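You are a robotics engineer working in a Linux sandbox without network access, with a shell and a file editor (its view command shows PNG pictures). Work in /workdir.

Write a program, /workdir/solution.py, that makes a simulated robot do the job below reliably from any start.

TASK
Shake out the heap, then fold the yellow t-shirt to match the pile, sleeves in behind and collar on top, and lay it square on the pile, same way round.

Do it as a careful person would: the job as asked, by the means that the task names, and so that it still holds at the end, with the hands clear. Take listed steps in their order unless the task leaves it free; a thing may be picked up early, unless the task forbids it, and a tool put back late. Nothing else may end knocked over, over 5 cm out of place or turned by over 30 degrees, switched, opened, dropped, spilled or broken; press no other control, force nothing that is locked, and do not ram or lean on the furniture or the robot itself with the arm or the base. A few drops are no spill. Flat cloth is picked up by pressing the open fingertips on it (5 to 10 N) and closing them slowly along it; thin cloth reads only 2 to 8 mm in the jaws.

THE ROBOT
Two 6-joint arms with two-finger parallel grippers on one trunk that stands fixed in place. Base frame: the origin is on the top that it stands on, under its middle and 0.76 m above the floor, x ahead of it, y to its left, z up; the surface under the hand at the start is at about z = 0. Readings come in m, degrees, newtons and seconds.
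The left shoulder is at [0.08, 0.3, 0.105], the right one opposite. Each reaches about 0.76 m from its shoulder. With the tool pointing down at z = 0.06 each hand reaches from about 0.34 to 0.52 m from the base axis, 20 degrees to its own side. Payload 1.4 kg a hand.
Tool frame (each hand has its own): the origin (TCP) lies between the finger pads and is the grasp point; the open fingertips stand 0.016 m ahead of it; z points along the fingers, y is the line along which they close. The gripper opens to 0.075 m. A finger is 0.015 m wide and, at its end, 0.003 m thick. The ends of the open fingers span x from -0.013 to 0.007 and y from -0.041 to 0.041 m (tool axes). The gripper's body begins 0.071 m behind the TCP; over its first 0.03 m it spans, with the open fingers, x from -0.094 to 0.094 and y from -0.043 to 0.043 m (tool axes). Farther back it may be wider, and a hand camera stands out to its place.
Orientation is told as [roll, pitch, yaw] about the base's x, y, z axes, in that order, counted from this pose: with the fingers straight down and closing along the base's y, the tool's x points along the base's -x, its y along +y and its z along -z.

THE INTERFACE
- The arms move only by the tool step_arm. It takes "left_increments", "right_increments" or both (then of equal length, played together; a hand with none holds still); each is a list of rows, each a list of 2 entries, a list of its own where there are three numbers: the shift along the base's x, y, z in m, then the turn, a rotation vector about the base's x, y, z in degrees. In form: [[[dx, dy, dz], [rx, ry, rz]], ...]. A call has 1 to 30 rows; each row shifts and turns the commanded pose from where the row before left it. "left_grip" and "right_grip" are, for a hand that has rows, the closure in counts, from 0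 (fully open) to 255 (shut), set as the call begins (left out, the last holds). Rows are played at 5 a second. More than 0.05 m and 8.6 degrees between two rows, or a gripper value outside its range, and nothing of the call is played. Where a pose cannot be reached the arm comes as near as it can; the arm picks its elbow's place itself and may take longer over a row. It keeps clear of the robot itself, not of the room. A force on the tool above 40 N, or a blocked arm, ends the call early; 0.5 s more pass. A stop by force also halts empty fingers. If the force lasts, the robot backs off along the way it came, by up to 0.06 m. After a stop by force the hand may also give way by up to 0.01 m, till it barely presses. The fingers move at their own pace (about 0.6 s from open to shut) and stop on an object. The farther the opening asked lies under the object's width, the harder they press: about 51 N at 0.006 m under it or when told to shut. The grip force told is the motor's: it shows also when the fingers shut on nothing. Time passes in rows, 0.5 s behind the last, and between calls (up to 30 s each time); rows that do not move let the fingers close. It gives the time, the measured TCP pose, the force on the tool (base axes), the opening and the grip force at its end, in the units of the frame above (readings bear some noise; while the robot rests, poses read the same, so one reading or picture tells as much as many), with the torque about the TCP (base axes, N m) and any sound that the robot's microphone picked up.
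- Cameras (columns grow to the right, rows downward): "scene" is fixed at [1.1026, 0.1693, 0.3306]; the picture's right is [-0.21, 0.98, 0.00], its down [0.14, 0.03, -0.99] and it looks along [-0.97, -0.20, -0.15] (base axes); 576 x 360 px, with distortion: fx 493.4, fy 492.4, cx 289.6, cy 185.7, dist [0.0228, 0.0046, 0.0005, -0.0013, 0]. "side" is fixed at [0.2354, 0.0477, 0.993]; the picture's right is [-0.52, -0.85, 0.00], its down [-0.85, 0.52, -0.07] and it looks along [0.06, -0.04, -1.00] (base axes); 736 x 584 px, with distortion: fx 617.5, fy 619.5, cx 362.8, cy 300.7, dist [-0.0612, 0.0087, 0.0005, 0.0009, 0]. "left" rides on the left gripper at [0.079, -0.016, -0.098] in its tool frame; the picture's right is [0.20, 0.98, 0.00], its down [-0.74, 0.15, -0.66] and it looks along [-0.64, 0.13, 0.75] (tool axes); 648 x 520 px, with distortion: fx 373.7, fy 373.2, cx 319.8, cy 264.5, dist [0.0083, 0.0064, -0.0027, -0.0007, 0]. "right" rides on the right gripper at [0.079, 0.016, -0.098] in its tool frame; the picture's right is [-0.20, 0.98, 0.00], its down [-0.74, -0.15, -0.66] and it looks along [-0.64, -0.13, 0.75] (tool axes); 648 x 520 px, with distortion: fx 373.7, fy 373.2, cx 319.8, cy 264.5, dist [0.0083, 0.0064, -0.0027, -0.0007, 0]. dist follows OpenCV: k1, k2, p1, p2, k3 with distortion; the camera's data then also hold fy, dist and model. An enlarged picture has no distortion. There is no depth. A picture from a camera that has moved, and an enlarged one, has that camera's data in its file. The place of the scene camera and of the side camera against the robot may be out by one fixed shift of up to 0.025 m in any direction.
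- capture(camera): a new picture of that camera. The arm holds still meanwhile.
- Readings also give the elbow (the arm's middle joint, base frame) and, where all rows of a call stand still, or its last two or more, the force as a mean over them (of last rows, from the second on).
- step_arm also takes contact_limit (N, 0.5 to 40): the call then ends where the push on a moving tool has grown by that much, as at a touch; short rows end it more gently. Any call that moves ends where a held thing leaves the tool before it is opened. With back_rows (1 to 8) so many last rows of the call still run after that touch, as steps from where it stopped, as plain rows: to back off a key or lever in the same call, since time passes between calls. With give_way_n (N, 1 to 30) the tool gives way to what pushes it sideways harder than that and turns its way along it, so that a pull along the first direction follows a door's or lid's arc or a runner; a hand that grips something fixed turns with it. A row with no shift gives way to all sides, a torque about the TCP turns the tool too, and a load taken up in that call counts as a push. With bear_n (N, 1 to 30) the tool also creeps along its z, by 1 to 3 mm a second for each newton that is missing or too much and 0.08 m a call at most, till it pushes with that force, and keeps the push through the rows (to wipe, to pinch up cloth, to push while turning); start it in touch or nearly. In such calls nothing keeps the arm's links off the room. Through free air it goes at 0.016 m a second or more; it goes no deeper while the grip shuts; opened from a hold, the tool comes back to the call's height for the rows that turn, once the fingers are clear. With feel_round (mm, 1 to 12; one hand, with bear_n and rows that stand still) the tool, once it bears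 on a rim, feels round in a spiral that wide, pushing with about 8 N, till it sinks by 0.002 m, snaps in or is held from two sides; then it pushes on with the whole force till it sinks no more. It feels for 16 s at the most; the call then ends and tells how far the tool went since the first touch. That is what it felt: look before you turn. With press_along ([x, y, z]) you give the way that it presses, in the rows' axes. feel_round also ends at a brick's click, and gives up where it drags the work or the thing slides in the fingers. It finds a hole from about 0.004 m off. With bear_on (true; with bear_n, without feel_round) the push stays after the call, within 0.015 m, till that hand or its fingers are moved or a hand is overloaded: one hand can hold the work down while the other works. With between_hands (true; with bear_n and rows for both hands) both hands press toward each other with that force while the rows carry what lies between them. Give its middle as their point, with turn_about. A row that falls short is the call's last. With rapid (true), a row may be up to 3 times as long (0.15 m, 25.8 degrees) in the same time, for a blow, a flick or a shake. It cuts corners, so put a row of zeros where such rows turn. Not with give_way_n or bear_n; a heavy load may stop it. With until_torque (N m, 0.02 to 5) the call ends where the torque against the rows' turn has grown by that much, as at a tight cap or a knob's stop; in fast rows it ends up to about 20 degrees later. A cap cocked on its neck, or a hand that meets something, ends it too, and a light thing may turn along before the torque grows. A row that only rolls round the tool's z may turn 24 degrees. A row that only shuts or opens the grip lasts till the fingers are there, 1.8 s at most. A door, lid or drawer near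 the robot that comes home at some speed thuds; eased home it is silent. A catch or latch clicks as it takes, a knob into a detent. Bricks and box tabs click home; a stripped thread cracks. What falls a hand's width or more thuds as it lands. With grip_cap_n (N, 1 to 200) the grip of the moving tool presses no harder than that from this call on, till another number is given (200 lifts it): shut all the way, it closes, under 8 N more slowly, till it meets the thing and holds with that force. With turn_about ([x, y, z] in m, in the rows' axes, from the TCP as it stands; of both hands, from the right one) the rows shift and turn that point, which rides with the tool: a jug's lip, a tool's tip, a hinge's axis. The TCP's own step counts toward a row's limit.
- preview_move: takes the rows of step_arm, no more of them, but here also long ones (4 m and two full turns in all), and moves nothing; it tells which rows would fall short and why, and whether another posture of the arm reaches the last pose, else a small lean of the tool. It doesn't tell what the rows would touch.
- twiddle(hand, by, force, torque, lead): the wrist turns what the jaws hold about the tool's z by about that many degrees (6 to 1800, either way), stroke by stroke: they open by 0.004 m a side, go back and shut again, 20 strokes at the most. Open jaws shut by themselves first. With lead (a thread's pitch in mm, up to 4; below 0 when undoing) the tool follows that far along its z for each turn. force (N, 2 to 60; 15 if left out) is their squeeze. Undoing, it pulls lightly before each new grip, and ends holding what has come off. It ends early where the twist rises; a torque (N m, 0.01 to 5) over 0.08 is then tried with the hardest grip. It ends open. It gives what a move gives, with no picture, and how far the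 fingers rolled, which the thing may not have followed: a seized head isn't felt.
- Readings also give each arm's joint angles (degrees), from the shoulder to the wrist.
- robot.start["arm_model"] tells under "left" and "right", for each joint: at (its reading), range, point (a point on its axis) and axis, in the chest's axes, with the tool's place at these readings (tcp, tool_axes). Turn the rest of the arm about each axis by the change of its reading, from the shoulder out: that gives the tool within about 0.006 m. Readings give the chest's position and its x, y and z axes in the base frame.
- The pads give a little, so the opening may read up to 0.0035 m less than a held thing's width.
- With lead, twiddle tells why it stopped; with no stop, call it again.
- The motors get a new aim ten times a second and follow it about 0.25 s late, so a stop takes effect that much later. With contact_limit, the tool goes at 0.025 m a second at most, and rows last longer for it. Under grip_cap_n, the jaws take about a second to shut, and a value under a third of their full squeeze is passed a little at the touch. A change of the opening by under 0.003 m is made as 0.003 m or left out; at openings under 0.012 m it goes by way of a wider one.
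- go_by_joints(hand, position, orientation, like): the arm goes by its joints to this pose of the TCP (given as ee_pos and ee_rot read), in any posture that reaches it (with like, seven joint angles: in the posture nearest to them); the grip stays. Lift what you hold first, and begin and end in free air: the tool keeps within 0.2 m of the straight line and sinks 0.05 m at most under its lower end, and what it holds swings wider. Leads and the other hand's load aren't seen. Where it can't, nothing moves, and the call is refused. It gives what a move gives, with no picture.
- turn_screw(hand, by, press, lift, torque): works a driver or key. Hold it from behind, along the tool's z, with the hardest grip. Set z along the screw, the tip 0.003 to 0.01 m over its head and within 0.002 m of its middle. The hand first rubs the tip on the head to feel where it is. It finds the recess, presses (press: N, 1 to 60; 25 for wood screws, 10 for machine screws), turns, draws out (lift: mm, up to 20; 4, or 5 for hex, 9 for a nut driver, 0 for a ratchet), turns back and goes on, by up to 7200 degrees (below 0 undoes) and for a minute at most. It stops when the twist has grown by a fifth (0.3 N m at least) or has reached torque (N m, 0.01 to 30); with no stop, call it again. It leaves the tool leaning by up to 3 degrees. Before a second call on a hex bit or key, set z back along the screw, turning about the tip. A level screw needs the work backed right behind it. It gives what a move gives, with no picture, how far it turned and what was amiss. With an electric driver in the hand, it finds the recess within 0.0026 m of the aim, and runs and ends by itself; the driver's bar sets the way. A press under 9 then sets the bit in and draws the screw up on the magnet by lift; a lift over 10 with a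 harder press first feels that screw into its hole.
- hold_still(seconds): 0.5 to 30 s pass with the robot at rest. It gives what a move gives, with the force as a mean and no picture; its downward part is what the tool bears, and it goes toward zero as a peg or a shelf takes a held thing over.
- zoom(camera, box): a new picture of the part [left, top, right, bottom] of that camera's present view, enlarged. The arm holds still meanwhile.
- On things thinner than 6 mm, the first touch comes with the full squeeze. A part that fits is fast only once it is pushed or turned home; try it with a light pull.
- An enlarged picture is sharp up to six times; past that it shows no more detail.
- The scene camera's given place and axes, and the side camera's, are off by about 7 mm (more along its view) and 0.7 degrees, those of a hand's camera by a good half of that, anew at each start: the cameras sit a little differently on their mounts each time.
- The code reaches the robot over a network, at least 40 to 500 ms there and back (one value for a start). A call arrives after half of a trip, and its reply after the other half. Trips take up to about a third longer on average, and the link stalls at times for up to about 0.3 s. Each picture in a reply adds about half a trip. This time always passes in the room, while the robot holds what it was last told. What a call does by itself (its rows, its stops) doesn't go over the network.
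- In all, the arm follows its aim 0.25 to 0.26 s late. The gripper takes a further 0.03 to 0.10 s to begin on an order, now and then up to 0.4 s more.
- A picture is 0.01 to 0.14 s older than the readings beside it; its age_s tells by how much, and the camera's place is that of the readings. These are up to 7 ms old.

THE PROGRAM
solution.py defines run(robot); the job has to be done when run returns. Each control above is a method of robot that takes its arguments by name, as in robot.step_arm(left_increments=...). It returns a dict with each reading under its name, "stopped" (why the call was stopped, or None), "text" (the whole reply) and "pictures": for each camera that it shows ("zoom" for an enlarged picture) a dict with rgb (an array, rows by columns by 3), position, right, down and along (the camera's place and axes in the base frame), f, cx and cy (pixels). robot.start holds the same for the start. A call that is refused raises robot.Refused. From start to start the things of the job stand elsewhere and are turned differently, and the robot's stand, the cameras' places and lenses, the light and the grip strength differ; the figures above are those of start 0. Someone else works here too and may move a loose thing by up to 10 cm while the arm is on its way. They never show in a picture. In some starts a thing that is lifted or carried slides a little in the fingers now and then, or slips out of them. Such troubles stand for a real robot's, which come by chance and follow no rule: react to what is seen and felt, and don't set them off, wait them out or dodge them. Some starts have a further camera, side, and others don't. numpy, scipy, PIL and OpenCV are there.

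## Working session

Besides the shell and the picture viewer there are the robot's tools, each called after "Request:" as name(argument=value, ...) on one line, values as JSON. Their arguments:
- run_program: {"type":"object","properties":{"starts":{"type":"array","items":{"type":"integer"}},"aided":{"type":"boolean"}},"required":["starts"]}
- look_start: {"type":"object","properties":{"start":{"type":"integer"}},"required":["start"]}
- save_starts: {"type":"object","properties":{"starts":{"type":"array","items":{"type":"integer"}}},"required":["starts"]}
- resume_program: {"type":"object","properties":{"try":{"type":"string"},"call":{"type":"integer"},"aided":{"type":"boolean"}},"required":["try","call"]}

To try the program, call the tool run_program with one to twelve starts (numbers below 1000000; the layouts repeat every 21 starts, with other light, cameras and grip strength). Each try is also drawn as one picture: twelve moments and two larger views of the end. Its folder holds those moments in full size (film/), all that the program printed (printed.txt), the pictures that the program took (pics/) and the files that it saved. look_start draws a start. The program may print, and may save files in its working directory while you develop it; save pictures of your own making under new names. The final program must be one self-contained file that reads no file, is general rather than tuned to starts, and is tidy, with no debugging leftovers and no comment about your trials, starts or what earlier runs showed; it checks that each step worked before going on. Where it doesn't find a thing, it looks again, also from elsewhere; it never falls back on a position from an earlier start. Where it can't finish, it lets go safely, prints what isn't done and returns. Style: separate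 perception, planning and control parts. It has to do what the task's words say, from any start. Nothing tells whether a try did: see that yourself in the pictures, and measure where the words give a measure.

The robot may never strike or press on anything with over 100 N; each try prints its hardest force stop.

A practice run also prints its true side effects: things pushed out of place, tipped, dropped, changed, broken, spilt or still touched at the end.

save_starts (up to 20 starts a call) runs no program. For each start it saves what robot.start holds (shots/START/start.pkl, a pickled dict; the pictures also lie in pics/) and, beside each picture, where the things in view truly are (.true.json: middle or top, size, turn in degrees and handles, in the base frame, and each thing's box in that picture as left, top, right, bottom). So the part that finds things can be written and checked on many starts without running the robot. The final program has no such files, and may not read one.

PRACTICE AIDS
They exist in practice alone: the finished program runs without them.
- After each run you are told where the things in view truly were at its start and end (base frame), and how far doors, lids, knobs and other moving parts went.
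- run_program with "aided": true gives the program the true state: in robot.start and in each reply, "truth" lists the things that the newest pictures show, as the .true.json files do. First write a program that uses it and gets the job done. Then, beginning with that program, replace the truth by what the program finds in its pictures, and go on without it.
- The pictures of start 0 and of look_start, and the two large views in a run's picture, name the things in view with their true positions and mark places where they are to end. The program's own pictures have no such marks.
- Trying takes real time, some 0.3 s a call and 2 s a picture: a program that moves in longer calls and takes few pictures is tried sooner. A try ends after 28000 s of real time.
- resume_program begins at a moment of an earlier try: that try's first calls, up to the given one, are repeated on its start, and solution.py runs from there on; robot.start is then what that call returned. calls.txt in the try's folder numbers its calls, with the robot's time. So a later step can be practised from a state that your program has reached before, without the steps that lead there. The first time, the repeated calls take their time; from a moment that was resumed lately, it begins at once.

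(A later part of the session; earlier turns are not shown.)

```bash
cd /workdir/dev; sed -n 1,420p src/b_perception.py
```

```text
# ======================================================================================
# Perception
# ======================================================================================

CELL = 0.002                                # the maps' grid; rows run along x, columns along y
MAP_ORIGIN, MAP_SHAPE = vec(-0.1, -0.7), (540, 700)
CLOTH_Z, HALVED_Z, FOLDED_Z = 0.004, 0.009, 0.022    # how high the cloth's edges lie, fold by fold

# Half the shirt's outline: u from the collar's tips toward the hem, t from the middle.
TOP_EDGE = [(0.015, 0), (0.012, 0.035), (0.0, 0.054), (0.010, 0.064), (0.037, 0.137)]
SLEEVE = [(0.037, 0.137), (0.066, 0.195), (0.102, 0.252), (0.188, 0.207), (0.185, 0.168)]
BODY = [(0.185, 0.168), (0.45, 0.153), (0.45, 0)]
SHIRT_LENGTH, HEM_HALF = BODY[1]
FOLDED = TOP_EDGE[:4] + [(0.022, 0.093), (0.213, 0.083), (0.222, 0.074), (0.223, 0)]
FOLDED_LENGTH, FOLDED_WIDTH, PILE_TOP = 0.223, 0.186, 0.042
FOLDED_MIDDLE = vec(FOLDED_LENGTH / 2, 0)

COLLAR_SHOWS, FRONT_SHOWS, HEM_SHOWS = 2.65, 0.052, 1.4
PILE_BERTH = 0.035

UNSEEN, OTHER, TABLE, SHIRT, PILE_BLUE, PILE_GREEN = range(6)


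def mirrored(half):
    """Both halves of an outline that begins or ends on the middle line."""
    half = np.array(half, float)
    return np.vstack([half[::-1] * (1, -1), half])


SHIRT_OUTLINE = resample(mirrored(TOP_EDGE + SLEEVE[1:] + BODY[1:]), 0.006)
FOLDED_OUTLINE = resample(mirrored(FOLDED), 0.006)


def cell_of(xy):
    return (np.asarray(xy) - MAP_ORIGIN) / CELL


def place_of(cells):
    return np.asarray(cells) * CELL + MAP_ORIGIN


MAP_PLACES = place_of(np.moveaxis(np.indices(MAP_SHAPE), 0, -1)).astype(np.float32)


def sample(grid, xy):
    """A map's values at these places."""
    cells = np.moveaxis(cell_of(xy), -1, 0)
    return ndimage.map_coordinates(grid, cells, order=1, mode="nearest", output=np.float32)


def disc(radius):
    return cv2.getStructuringElement(cv2.MORPH_ELLIPSE, (2 * radius + 1,) * 2)


def grown(mask, radius):
    return cv2.dilate(mask.astype(np.uint8), disc(radius)) > 0


def opened(mask, radius):
    return cv2.morphologyEx(mask.astype(np.uint8), cv2.MORPH_OPEN, disc(radius)) > 0


def closed(mask, radius):
    return cv2.morphologyEx(mask.astype(np.uint8), cv2.MORPH_CLOSE, disc(radius)) > 0


def depth_in(mask):
    """The distance from a mask's border in cells: positive inside, negative outside."""
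    inside = cv2.distanceTransform(mask.astype(np.uint8), cv2.DIST_L2, 5)
    outside = cv2.distanceTransform((~mask).astype(np.uint8), cv2.DIST_L2, 5)
    return np.clip(np.where(mask, inside - 0.5, 0.5 - outside), -1e3, 1e3)


def border_of(mask):
    """The outer border of a mask's largest patch, as (row, column), in order."""
    contours = cv2.findContours(mask.astype(np.uint8), cv2.RETR_EXTERNAL, cv2.CHAIN_APPROX_NONE)[0]
    return max(contours, key=cv2.contourArea)[:, 0, ::-1].astype(float)


def classify(rgb):
    """What each pixel shows, by its colour against the grey of the table."""
    log = np.log(cv2.GaussianBlur(rgb, (0, 0), 0.7).astype(np.float32) + 6)
    red, yellow, light = log[..., 0] - log[..., 1], log[..., 1] - log[..., 2], log[..., 1]
    grey = (np.abs(red) < 0.15) & (yellow > -0.22) & (yellow < 0.12) & (light > math.log(95))
    if grey.mean() > 0.03:
        red, yellow = red - np.median(red[grey]), yellow - np.median(yellow[grey])
    labels = np.full(light.shape, OTHER, np.uint8)
    labels[(np.abs(red) < 0.09) & (red + yellow < 0.13) & (yellow > -0.14)] = TABLE
    labels[(red < -0.2) & (yellow < -0.1)] = PILE_BLUE
    labels[(red < -0.17) & (yellow > 0.05)] = PILE_GREEN
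    labels[(yellow > 0.58) & (red > 0.02) & (red < 0.5) & (yellow > 1.9 * red)] = SHIRT
    return labels


class View:
    """One picture, with the geometry that lays it on the table."""

    def __init__(self, name, picture, bodies=(), shift=(0, 0)):
        self.name, self.rgb = name, picture["rgb"]
        self.position = np.asarray(picture["position"], float)
        self.axes = np.array([picture[k] for k in ("right", "down", "along")], float)
        self.focal = vec(picture["f"], picture.get("fy") or picture["f"])
        self.centre = vec(picture["cx"], picture["cy"])
        dist = picture.get("dist")
        self.dist = np.zeros(5) if dist is None else np.asarray(dist, float)
        self.labels = classify(self.rgb)
        for body in bodies:
            self._hide(body)
        self.position = self.position + at(shift, 0)

    def _hide(self, body):
        """Marks what a part of the robot may cover as unseen, unless it is plainly cloth."""
        body = body[(body - self.position) @ self.axes[2] > 0.02]
        if len(body) > 2:
            cover = np.zeros(self.labels.shape, np.uint8)
            cv2.fillConvexPoly(cover, cv2.convexHull(self.pixels(body).astype(np.int32)), 1)
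            self.labels[(cover > 0) & (self.labels < SHIRT)] = UNSEEN

    def camera(self, change=None):
        """The camera's place and axes after a small turn (degrees) and shift."""
        if change is None:
            return self.position, self.axes
        turn = Rotation.from_rotvec(change[:3], degrees=True).as_matrix()
        return self.position + change[3:], self.axes @ turn.T

    def pixels(self, points, change=None):
        position, axes = self.camera(change)
        d = (points - position) @ axes.T
        depth = np.maximum(d[..., 2], 1e-3)
        x, y = np.clip(d[..., 0] / depth, -3, 3), np.clip(d[..., 1] / depth, -3, 3)
        k1, k2, p1, p2, _ = self.dist
        r2 = x * x + y * y
        scale = 1 + k1 * r2 + k2 * r2 * r2
        return np.stack([x * scale + 2 * p1 * x * y + p2 * (r2 + 2 * x * x),
                         y * scale + 2 * p2 * x * y + p1 * (r2 + 2 * y * y)], -1) * self.focal + self.centre

    def rays(self, pixels):
        matrix = np.array([[self.focal[0], 0, self.centre[0]], [0, self.focal[1], self.centre[1]], [0, 0, 1]])
        flat = cv2.undistortPoints(np.asarray(pixels, float).reshape(-1, 1, 2), matrix, self.dist)[:, 0]
        return np.c_[flat, np.ones(len(flat))]

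    def ground(self, rays, z, change=None):
        position, axes = self.camera(change)
        d = rays @ axes
        return position + d * ((z - position[2]) / np.minimum(d[:, 2], -0.05))[:, None]

    def laid(self, image, z, smooth=False):
        """An image of this picture's size, laid on the map at this height."""
        step = 10
        coarse = place_of(np.moveaxis(np.indices(np.array(MAP_SHAPE) // step), 0, -1) * step + (step - 1) / 2)
        uv = self.pixels(np.dstack([coarse, np.full(coarse.shape[:2], z)])).astype(np.float32)
        uv = cv2.resize(uv, MAP_SHAPE[::-1], interpolation=cv2.INTER_LINEAR)
        return cv2.remap(image, uv[..., 0], uv[..., 1], cv2.INTER_LINEAR if smooth else cv2.INTER_NEAREST)

    def steepness(self):
        """For each cell of the map, the sine of the angle under which the camera sees it."""
        return self.position[2] / np.hypot(norm(MAP_PLACES - self.position[:2]), self.position[2])


def patch_near(mask, place, least_area):
    """The patch of a mask that lies nearest to a place, or None."""
    count, index, stats, centres = cv2.connectedComponentsWithStats(opened(mask, 1).astype(np.uint8))
    large = [k for k in range(1, count) if stats[k, cv2.CC_STAT_AREA] * CELL ** 2 >= least_area]
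    if not large:
        return None
    return index == min(large, key=lambda k: norm(place_of(centres[k, ::-1]) - place))


def shirt_in(labels, place):
    """The shirt's silhouette on a map of labels: the yellow patch near the place, holes filled."""
    patch = patch_near(closed(labels == SHIRT, 2), place, 0.006)
    if patch is None or norm(MAP_PLACES[patch].mean(0) - place) > 0.42:
        return None
    return ndimage.binary_fill_holes(patch)


def align(views, place, z):
    """Corrects the hand cameras' poses so that all views agree on the shirt's outline."""
    marks = []
    for view in views:
        labels = view.laid(view.labels, z)
        shirt = shirt_in(labels, place)
        if shirt is None:
            continue
        known = ~grown(labels == UNSEEN, 3)
        border = border_of(shirt).astype(int)
        border = border[known[tuple(border.T)]][::4]
        if len(border) > 15:
            rays = view.rays(view.pixels(np.c_[place_of(border), np.full(len(border), z)]))
            marks.append((view, rays, depth_in(shirt) * CELL, known.astype(np.float32)))
    loose = [view for view, *_ in marks if view.name in HANDS]
    if len(marks) < 2:
        return
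    spread = vec(2.5, 2.5, 2.5, 0.006, 0.006, 0.006)

    def misfit(x, scale):
        change = {view: x[6 * k:6 * k + 6] * spread for k, view in enumerate(loose)}
        terms = [x]
        for view, rays, _, _ in marks:
            points = view.ground(rays, z, change.get(view))
            for other, _, depth, known in marks:
                if other is not view:
                    position, axes = other.camera(change.get(other))
                    seen_at = other.ground((points - position) @ axes.T, z)[:, :2]
                    gap = (sample(depth, seen_at) - CELL / 2) / scale
                    terms.append(np.arctan(gap) * sample(known, seen_at))
        return np.concatenate(terms)

    x = np.zeros(6 * len(loose))
    for scale in (0.02, 0.005):
        x = optimize.least_squares(misfit, x + 1e-3, args=(scale,), max_nfev=10,
                                   jac=lambda x, scale: slopes(misfit, x, scale)).x
    for k, view in enumerate(loose):
        view.position, view.axes = view.camera(x[6 * k:6 * k + 6] * spread)


def slopes(function, x, *args):
    here = function(x, *args)
    return np.stack([(function(x + 0.02 * e, *args) - here) / 0.02 for e in np.eye(len(x))], -1)


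class Scene:
    """The views of one moment, merged into a map of the table."""

    def __init__(self, views, place, z=CLOTH_Z):
        self.views, self.z = views, z
        self.labels, self.light = self.merged(z)
        self.shirt = shirt_in(self.labels, place)
        if self.shirt is not None:
            self.depth = depth_in(self.shirt) * CELL
            self.points = MAP_PLACES[self.shirt].astype(float)
            self.centre, self.area = self.points.mean(0), len(self.points) * CELL ** 2
            self.border = place_of(border_of(self.shirt))
            self.seen = sample(grown(self.labels == UNSEEN, 3), self.border) < 0.5

    def merged(self, z):
        """Labels and brightness at this height, each cell from the view that sees it best."""
        labels, light = np.zeros(MAP_SHAPE, np.uint8), np.zeros(MAP_SHAPE, np.float32)
        best = np.zeros(MAP_SHAPE)
        for view in self.views:
            own = view.laid(view.labels, z)
            merit = np.where(own == UNSEEN, 0, view.steepness() + (view.name == "side"))
            better = merit > best
            labels[better], best[better] = own[better], merit[better]
            light[better] = view.laid(view.rgb.mean(2).astype(np.float32), z, smooth=True)[better]
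        return labels, light

    def whole(self):
        return self.shirt is not None and self.seen.mean() > 0.985


def smooth_border(scene):
    """The silhouette's border in even steps of one cell."""
    border = ndimage.gaussian_filter1d(scene.border, 1.0, axis=0, mode="wrap")
    return resample(np.vstack([border, border[:1]]), CELL)[:-1]


Corner = namedtuple("Corner", "merit place inward edges")


def corners_of(scene, reach=0.028):
    """The silhouette's sharp corners, best first: (merit, place, inward direction, its two edges)."""
    border, n = smooth_border(scene), int(reach / CELL)
    back, ahead = np.roll(border, n, 0) - border, np.roll(border, -n, 0) - border
    cosine = (back * ahead).sum(1) / (norm(back) * norm(ahead) + 1e-9)
    crooked = np.zeros(len(border))
    for sign, chord in ((1, back), (-1, ahead)):
        for k in range(3, n - 1, 2):
            d = np.roll(border, sign * k, 0) - border
            off = np.abs(d[:, 0] * chord[:, 1] - d[:, 1] * chord[:, 0]) / (norm(chord) + 1e-9)
            crooked = np.maximum(crooked, off)
    convex = sample(scene.depth, border + (back + ahead) / 3) > 0
    seen = sample(grown(scene.labels == UNSEEN, 4), border) < 0.5
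    merit = np.minimum(cosine, 0.05) - 90 * crooked + 6 * norm(border - scene.centre)
    peaks = (cosine == ndimage.maximum_filter1d(cosine, n, mode="wrap")) & (cosine > -0.7) & convex & seen
    found = []
    for i in np.flatnonzero(peaks):
        edges = back[i] / norm(back[i]), ahead[i] / norm(ahead[i])
        found.append(Corner(merit[i], border[i], angle_of(edges[0] + edges[1]), [angle_of(e) for e in edges]))
    return sorted(found, key=lambda corner: -corner.merit)


Collar = namedtuple("Collar", "frame merit front")


def inward_along(scene, border):
    """For each place of the silhouette's border, the direction into the cloth."""
    onward = np.roll(border, -2, 0) - np.roll(border, 2, 0)
    inward = onward[:, ::-1] * (1, -1) / (norm(onward)[:, None] + 1e-9)
    return inward * np.sign(np.mean(sample(scene.depth, border + 0.006 * inward)))


def find_collar(scene):
    """The stretch of the silhouette's border that is most like the collar: a hollow arc between
    two tips, with a seam behind it."""
    border, shade = smooth_border(scene), shade_of(scene.light, scene.shirt)
    inward = inward_along(scene, border)
    middle = (np.roll(border, 6, 0) + np.roll(border, -6, 0)) / 2
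    pointed = np.clip(((middle - border) * inward).sum(1) / 0.005, 0, 1)
    seams = np.array([sample(shade, border + d * inward) for d in np.arange(0.009, 0.0165, 0.0015)])
    best = (-math.inf, None)
    for length in range(34, 64, 2):
        index = (np.arange(len(border))[:, None] + np.arange(length + 1)) % len(border)
        arcs = border[index] - border[index[:, :1]]
        width = norm(arcs[:, -1])[:, None] + 1e-9
        along = arcs[:, -1] / width
        across = along[:, ::-1] * (1, -1)
        across *= np.sign((across * inward[index[:, length // 2]]).sum(1))[:, None]
        bow = 1 - (2 * np.einsum("npi,ni->np", arcs, along) / width - 1) ** 2
        offset = np.einsum("npi,ni->np", arcs, across)
        hollow = (offset * bow).sum(1) / ((bow * bow).sum(1) + 1e-9)
        rough = (offset - hollow[:, None] * bow).std(1)
        seam = np.percentile(seams[:, index[:, 7:-7]], 35, axis=2).max(0)
        merit = (np.clip(seam / 0.03, -1, 1.3) + np.minimum(hollow / 0.01, 1) - np.maximum(hollow - 0.022, 0) / 0.01
                 + 0.6 * (pointed[index[:, 0]] + pointed[index[:, -1]]) - rough / 0.003)
        i = merit.argmax()
        if merit[i] > best[0]:
            best = (merit[i], Frame(border[index[i, [0, -1]]].mean(0), angle_of(across[i])))
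    merit, frame = best
    return Collar(frame, merit, neckline_strength(shade, frame))


# A straight stretch of the border. merit: how like the hem it is; ends: left and right, looking into the cloth.
Edge = namedtuple("Edge", "merit ends")


def find_edges(scene, collar):
    """The border's straight stretches of about the hem's length, the one most like the hem first."""
    border, shade = smooth_border(scene), shade_of(scene.light, scene.shirt)
    inward = inward_along(scene, border)
    polygon = cv2.approxPolyDP(border.astype(np.float32), 0.006, True)[:, 0]
    edges = []
    for first, last in itertools.permutations([norm(border - p).argmin() for p in polygon], 2):
        index = (first + np.arange((last - first) % len(border) + 1)) % len(border)
        ends = border[[first, last]]
        length, chord = norm(ends[1] - ends[0]), Frame(ends[0], angle_of(ends[1] - ends[0]))
        crooked = np.abs(chord.local(border[index])[:, 1]).max()
        if not 0.2 < length < 0.36 or crooked > 0.03 or len(index) * CELL > 1.2 * length:
            continue
        sense = 1 if inward[index].sum(0) @ chord.axes[1] > 0 else -1
        into = sense * chord.axes[1]
        beyond = border[[first - 18, (last + 18) % len(border)]] - ends
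        turns = np.degrees(np.arctan2(beyond @ into, (beyond @ chord.axes[0]) * (-1, 1)))
        stitch = max(np.median(sample(shade, border[index[5:-5]] + d * into)) for d in np.arange(0.009, 0.014, 0.0015))
        merit = (np.clip(turns / 80, -1, 1).sum() - abs(length - 0.29) / 0.2 - crooked / 0.04
                 + 0.5 * np.clip(stitch / 0.02, 0, 1))
        if collar.merit > COLLAR_SHOWS:
            merit += np.clip((collar.frame.local(ends.mean(0))[0] - 0.27) / 0.08, -2, 0.5)
        edges.append(Edge(merit, ends[::sense]))
    return sorted(edges, key=lambda edge: -edge.merit)


Folded = namedtuple("Folded", "frame seen misfit sure")


def find_folded(mask, hidden, light, angles=range(0, 360, 30)):
    """A folded shirt's frame, the share of its outline that is seen, the misfit there, and
    whether its neckline bears the direction out."""
    depth, known = depth_in(mask) * CELL, (~grown(hidden, 3)).astype(np.float32)

    def frame_at(x):
        return Frame(Frame(x[:2] * 0.01, x[2] * 3).world(-FOLDED_MIDDLE), x[2] * 3)

    def gaps(x):
        outline = frame_at(x).world(FOLDED_OUTLINE)
        seen = sample(known, outline)
        return np.r_[np.arctan(sample(depth, outline) / 0.008) * seen, 0.6 * (1 - seen)]

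    shade, fits = shade_of(light, mask), []
    for angle in angles:
        fit = optimize.least_squares(gaps, vec(*MAP_PLACES[mask].mean(0) * 100, angle / 3),
                                     jac=lambda x: slopes(gaps, x), max_nfev=15)
        fits.append((fit.cost, frame_at(fit.x)))
    fits = [(cost, frame, neckline_strength(shade, frame)) for cost, frame in sorted(fits, key=lambda f: f[0])[:6]]
    _, frame, neckline = min(fits, key=lambda fit: fit[0] - 500 * min(fit[2], 0.04))
    outline = frame.world(FOLDED_OUTLINE)
    seen = sample(known, outline) > 0.5
    misfit = np.abs(sample(depth, outline[seen])).mean() if seen.any() else math.inf
    return Folded(frame, seen.mean(), misfit, neckline > 0.025)


def find_pile(scene):
    """The pile's top shirt, or None."""
    labels, light = scene.merged(PILE_TOP - 0.004)
    top = patch_near(closed(labels == PILE_BLUE, 2), vec(0.35, 0), 0.012)
    if top is None:
        return None
    return find_folded(ndimage.binary_fill_holes(top), (labels == UNSEEN) | (labels == SHIRT), light)


def shade_of(light, mask, sizes=(0.8, 4)):
    """How much darker each cell of a garment is than the cloth around it; the sizes are in cells."""
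    inner = (~grown(~mask, 2)).astype(np.float32)
    log = np.log(light + 5)
    near, far = (cv2.GaussianBlur(log * inner, (0, 0), s) / (cv2.GaussianBlur(inner, (0, 0), s) + 1e-4)
                 for s in sizes)
    return (far - near) * inner


def neckline_strength(shade, frame, asides=(-0.008, -0.004, 0, 0.004, 0.008)):
    """How plainly the deep front neckline shows below the collar's tips at this frame."""
    a = np.radians(np.linspace(-62, 62, 30))
    depth, width, aside = (g[..., None] for g in np.meshgrid(
        np.arange(0.046, 0.076, 0.002), (0.044, 0.05, 0.056, 0.062, 0.068), asides))
    arcs = np.stack([depth * np.cos(a), width * np.sin(a) + aside], -1)
    return float(np.median(sample(shade, frame.world(arcs)), -1).max())


def border_place(scene, start, toward, length):
    """The place that far along the silhouette's border from a start."""
    border = smooth_border(scene)
    i = norm(border - start).argmin()
    sense = 1 if (border[(i + 8) % len(border)] - border[i - 8]) @ toward > 0 else -1
    return border[(i + sense * round(length / CELL)) % len(border)]


def inward_at(scene, place):
    """The direction in which one gets deepest into the silhouette from a place."""
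```

```bash
cd /workdir/dev; sed -n 420,643p src/b_perception.py
```

```text
    """The direction in which one gets deepest into the silhouette from a place."""
    ways = np.array([unit(angle) for angle in range(0, 360, 15)])
    return ways[sample(scene.depth, place + 0.015 * ways).argmax()]


def filling(outline, step=0.01):
    """Points that fill an outline evenly."""
    outline = np.asarray(outline, np.float32)
    grid = np.stack(np.meshgrid(*(np.arange(lo + step / 2, hi, step)
                                  for lo, hi in zip(outline.min(0), outline.max(0)))), -1).reshape(-1, 2)
    return grid[[cv2.pointPolygonTest(outline, tuple(map(float, p)), False) > 0 for p in grid]]


def extent(points, frame, side, stations):
    """How far points reach to one side of a frame's middle line, at stations along it."""
    u, t = frame.local(points).T
    return np.array([(side * t[np.abs(u - station) < 0.005]).max(initial=0) for station in stations])


def line_through(x, y):
    """The slope and the offset of the line that suits most of the points."""
    i, j = np.triu_indices(len(x), len(x) // 3)
    slope = np.median((y[j] - y[i]) / (x[j] - x[i]))
    return vec(slope, np.median(y - slope * x))


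Laid = namedtuple("Laid", "frame length waist whole rumpled")


def lying_length(scene, frame):
    u, t = frame.local(scene.points).T
    return min(u[np.abs(t - lane) < 0.012].max(initial=0) for lane in (-0.05, 0, 0.05))


def find_laid(scene, collar):
    """The shirt as it lies open: its frame and length; how far it reaches to the narrower side at
    half its length; the share of the body that is there; and how plainly wrinkles show on the chest."""
    frame = Frame(collar.frame.origin, angle_of(scene.centre - collar.frame.origin))
    for _ in range(3):
        stations = np.arange(0.22, max(lying_length(scene, frame) - 0.045, 0.3), 0.01)
        left, right = (extent(scene.points, frame, side, stations) for side in (1, -1))
        frame = Frame(frame.origin, frame.angle + math.degrees(np.median((left - right) / 2 / stations)))
    length, wrinkles = lying_length(scene, frame), shade_of(scene.light, scene.shirt, (1.5, 6))
    body, chest = BODY_FILLING[BODY_FILLING[:, 0] < length], filling(mirrored([(0.085, 0.1), (0.26, 0.1)]), 0.004)
    return Laid(frame, length, min(extent(scene.points, frame, side, [SHIRT_LENGTH / 2])[0] for side in (1, -1)),
                np.mean(sample(scene.depth, frame.world(body)) > -0.004) if len(body) else 0,
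                np.percentile(np.abs(sample(wrinkles, frame.world(chest))), 97))


BODY_FILLING = filling(mirrored(TOP_EDGE[:4] + [(0.03, 0.1), (0.2, 0.145), (SHIRT_LENGTH, 0.135), (SHIRT_LENGTH, 0)]))
Package = namedtuple("Package", "frame length width stray misfit sure")


def find_package(scene, angle):
    """The folded shirt: its frame, set about its middle as that of the pile is; its size; the most by
    which anything sticks out; how far its outline is from that of the pile's shirts; and whether its
    neckline shows."""
    folded = find_folded(scene.shirt, scene.labels == UNSEEN, scene.light, [angle])
    border = folded.frame.local(scene.border)
    low, high = np.percentile(border, (2, 98), axis=0)
    stray = np.abs(np.percentile(border, (0, 100), axis=0) - np.percentile(border, (5, 95), axis=0)).max()
    frame = Frame(folded.frame.world((low + high) / 2 - FOLDED_MIDDLE), folded.frame.angle)
    return Package(frame, *(high - low), stray, folded.misfit, folded.sure)


Halved = namedtuple("Halved", "frame length flanks crooked neckline")


def find_neck(shade, frame):
    """How far the front neckline lies to the left of a frame's middle line, and how plainly it shows."""
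    asides = np.arange(-0.04, 0.041, 0.002)
    strengths = [max(neckline_strength(shade, Frame(frame.world((u, aside)), frame.angle), (0,)) for u in (-0.02, 0, 0.02))
                 for aside in asides]
    return asides[np.argmax(ndimage.gaussian_filter1d(strengths, 1.5))] * (max(strengths) > FRONT_SHOWS), max(strengths)


def find_halved(scene, angle):
    """The shirt with its lower half behind its upper one, lying at about this angle: its frame, set about
    its middle as that of the pile is; its length; how far its crease runs to each side of the collar;
    how crooked that is; and how plainly the neckline shows."""
    frame, lanes = Frame(scene.centre, angle).ahead(-0.12), np.arange(-0.11, 0.111, 0.005)
    for _ in range(4):
        crease = extent(scene.points, Frame(frame.origin, frame.angle - 90), 1, -lanes)
        slope, offset = line_through(lanes, crease)
        crooked = np.percentile(np.abs(crease - offset - slope * lanes), 90)
        frame = Frame(frame.world((offset - FOLDED_LENGTH, 0)), frame.angle - math.degrees(math.atan(slope)))
        flanks = vec(*(extent(scene.points, frame, side, [FOLDED_LENGTH - 0.018])[0] for side in (1, -1)))
        frame = Frame(frame.world((0, (flanks[0] - flanks[1]) / 2)), frame.angle)
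    u, t = frame.local(scene.points).T
    length = FOLDED_LENGTH - u[np.abs(t) < 0.09].min(initial=FOLDED_LENGTH) - CELL
    aside, neckline = find_neck(shade_of(scene.light, scene.shirt), frame)
    return Halved(Frame(frame.world(((FOLDED_LENGTH - length) / 2, aside)), frame.angle), length,
                  flanks.mean() + vec(-aside, aside), crooked, neckline)


def well_halved(halved):
    return (abs(halved.length - FOLDED_LENGTH) < 0.022 and halved.crooked < 0.012
            and halved.flanks.min() > 0.11 and halved.neckline > FRONT_SHOWS)


def overhang(labels, places, outward):
    """How far the shirt reaches beyond these places in a direction; not a number where that is hidden."""
    steps = np.arange(-0.07, 0.071, CELL)
    probes = places[:, None] + steps[:, None] * outward
    cloth = sample(opened(labels == SHIRT, 1), probes) > 0.5
    hidden = sample(grown(labels == UNSEEN, 4), probes) > 0.5
    last = (cloth * np.arange(len(steps))).max(1)
    beyond = np.arange(len(steps)) - last[:, None]
    unsure = (hidden & (beyond >= 0) & (beyond < 4)).any(1) & (steps[last] < 0.01)
    return np.where(unsure, np.nan, steps[last])


Overhangs = namedtuple("Overhangs", "far near crease collar neck")
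STATIONS, LANES = np.linspace(0.04, 0.2, 16), np.linspace(-0.066, 0.066, 12)


def find_overhangs(scene, pile, side):
    """How far the folded shirt's edges lie beyond those of the pile: the far side and the near one, from
    the collar on; the crease and the collar's end, from the far side on; and how far its neck lies
    toward the near side."""
    half = np.interp(STATIONS, *np.array(FOLDED[4:6]).T)
    sides = [overhang(scene.labels, pile.world(np.c_[STATIONS, sign * half]), sign * pile.axes[1]) for sign in (-side, side)]
    ends = [overhang(scene.labels, pile.world([(u, side * t) for t in LANES]), sign * pile.axes[0])
            for u, sign in ((FOLDED_LENGTH, 1), (0.008, -1))]
    return Overhangs(*sides, *ends, side * find_neck(shade_of(scene.light, scene.labels == SHIRT), pile)[0])


def worst_of(overhangs):
    """How far a folded shirt is from lying as those of the pile do: over 1 if it is too far."""
    edges = np.abs(overhangs.far), overhangs.near, np.abs(overhangs.crease), np.abs(overhangs.collar) - 0.006
    return max(abs(overhangs.neck), *(np.sort(np.nan_to_num(edge))[-2] for edge in edges)) / 0.022


def untidiness(package):
    """How far a folded shirt is from being like those of the pile: over 1 if it is too far."""
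    return max(abs(package.length - FOLDED_LENGTH) / 0.021, abs(package.width - FOLDED_WIDTH) / 0.025,
               package.stray / 0.015, package.misfit / 0.008)


def off_square(scene, package, pile):
    """How far the folded shirt's edges and its direction are from those of the pile: over 1 if too far."""
    edges = np.percentile(pile.local(scene.border), (2, 98), axis=0)
    wished = [(0, -FOLDED_WIDTH / 2), (FOLDED_LENGTH, FOLDED_WIDTH / 2)]
    return max(np.abs(edges - wished).max() / 0.021, abs(wrap(package.frame.angle - pile.angle)) / 10)


def folded_mask(frame):
    mask = np.zeros(MAP_SHAPE, np.uint8)
    cv2.fillPoly(mask, [np.round(cell_of(frame.world(FOLDED_OUTLINE))[:, ::-1]).astype(np.int32)], 1)
    return mask > 0


def pile_stands(scene, frame):
    """Whether what shows of the pile's top, and of the table round it, still suits this frame."""
    labels = scene.merged(PILE_TOP - 0.004)[0]
    depth = depth_in(folded_mask(frame)) * CELL
    amiss = (labels == PILE_BLUE) & (depth < -0.012) | (labels == TABLE) & (depth > 0.008)
    return opened(amiss, 1).sum() * CELL ** 2 < 0.0005


def offset_seen(scene, view, place, sag):
    """How far a close view shows the cloth near a place from where the scene has it, and the misfit left."""
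    half, search, band = 60, 25, 0.008
    labels = view.laid(view.labels, scene.z + sag)
    near = np.clip(depth_in(closed(labels == SHIRT, 2)) * CELL, -band, band)
    spread = 0.03 + 0.5 * max(sample(scene.depth, place[None])[0], 0)
    weight = (~grown(labels == UNSEEN, 4) * np.where(np.abs(near) < band, 1, 0.1)
              * np.exp(-0.5 * (norm(MAP_PLACES - place) / spread) ** 2))
    row, column = np.round(cell_of(place)).astype(int)

    def window(grid, size):
        return cv2.getRectSubPix(grid.astype(np.float32), (2 * size + 1,) * 2, (float(column), float(row)))

    weight = window(weight, half)
    cost = cv2.matchTemplate(window(np.clip(scene.depth, -band, band), half + search), window(near, half),
                             cv2.TM_SQDIFF, mask=np.sqrt(weight)) / (weight.sum() + 1e-6)
    offsets = (search - np.moveaxis(np.indices(cost.shape), 0, -1)) * CELL
    best = np.unravel_index((cost + 4e-6 * np.log1p((norm(offsets) / 0.012) ** 2)).argmin(), cost.shape)
    return offsets[best], math.sqrt(max(cost[best], 0))


class Room:
    """What is known of the table: where its top ends and where the pile and other things stand."""

    def __init__(self):
        self.labels = np.zeros(MAP_SHAPE, np.uint8)
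        self.edge = self.pile = None

    def learn(self, scene):
        fresh = scene.labels != UNSEEN
        if scene.shirt is not None:
            fresh &= ~grown(scene.shirt, 4)
        self.labels[fresh] = scene.labels[fresh]
        self._measure()

    def learn_pile(self, frame):
        self.labels[folded_mask(frame)] = PILE_BLUE
        self._measure()

    def _measure(self):
        beyond = opened(closed((self.labels == OTHER) | (self.labels == SHIRT), 2), 10)
        self.edge = -depth_in(beyond) * CELL
        self.pile = -depth_in(opened(closed(self.labels >= PILE_BLUE, 3), 5)) * CELL

    def pile_place(self):
        return MAP_PLACES[self.pile < 0].mean(0) if (self.pile < 0).any() else None

    def free(self, places):
        """Whether the fingers can be set on the table at these places."""
        return (sample(self.edge, places) > 0.015) & (sample(self.pile, places) > PILE_BERTH)

    def ground(self, place):
        """The height of what cloth lies on at a place."""
        return PILE_TOP * (sample(self.pile, place[None])[0] < -0.01)

    def cramped(self, places):
        """How badly the pile or the table's edge is in the way of fingers at these places."""
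        return ((np.maximum(PILE_BERTH + 0.015 - sample(self.pile, places), 0) / 0.01) ** 2
                + (np.clip(0.03 - sample(self.edge, places), 0, 0.1) / 0.015) ** 2)

    def hazard(self, places):
        """How bad it is for cloth to lie at these places."""
        return (np.clip((0.015 - sample(self.edge, places)) / 0.03, 0, 4)
                + 1.5 * np.clip((0.015 - sample(self.pile, places)) / 0.03, 0, 2))
```

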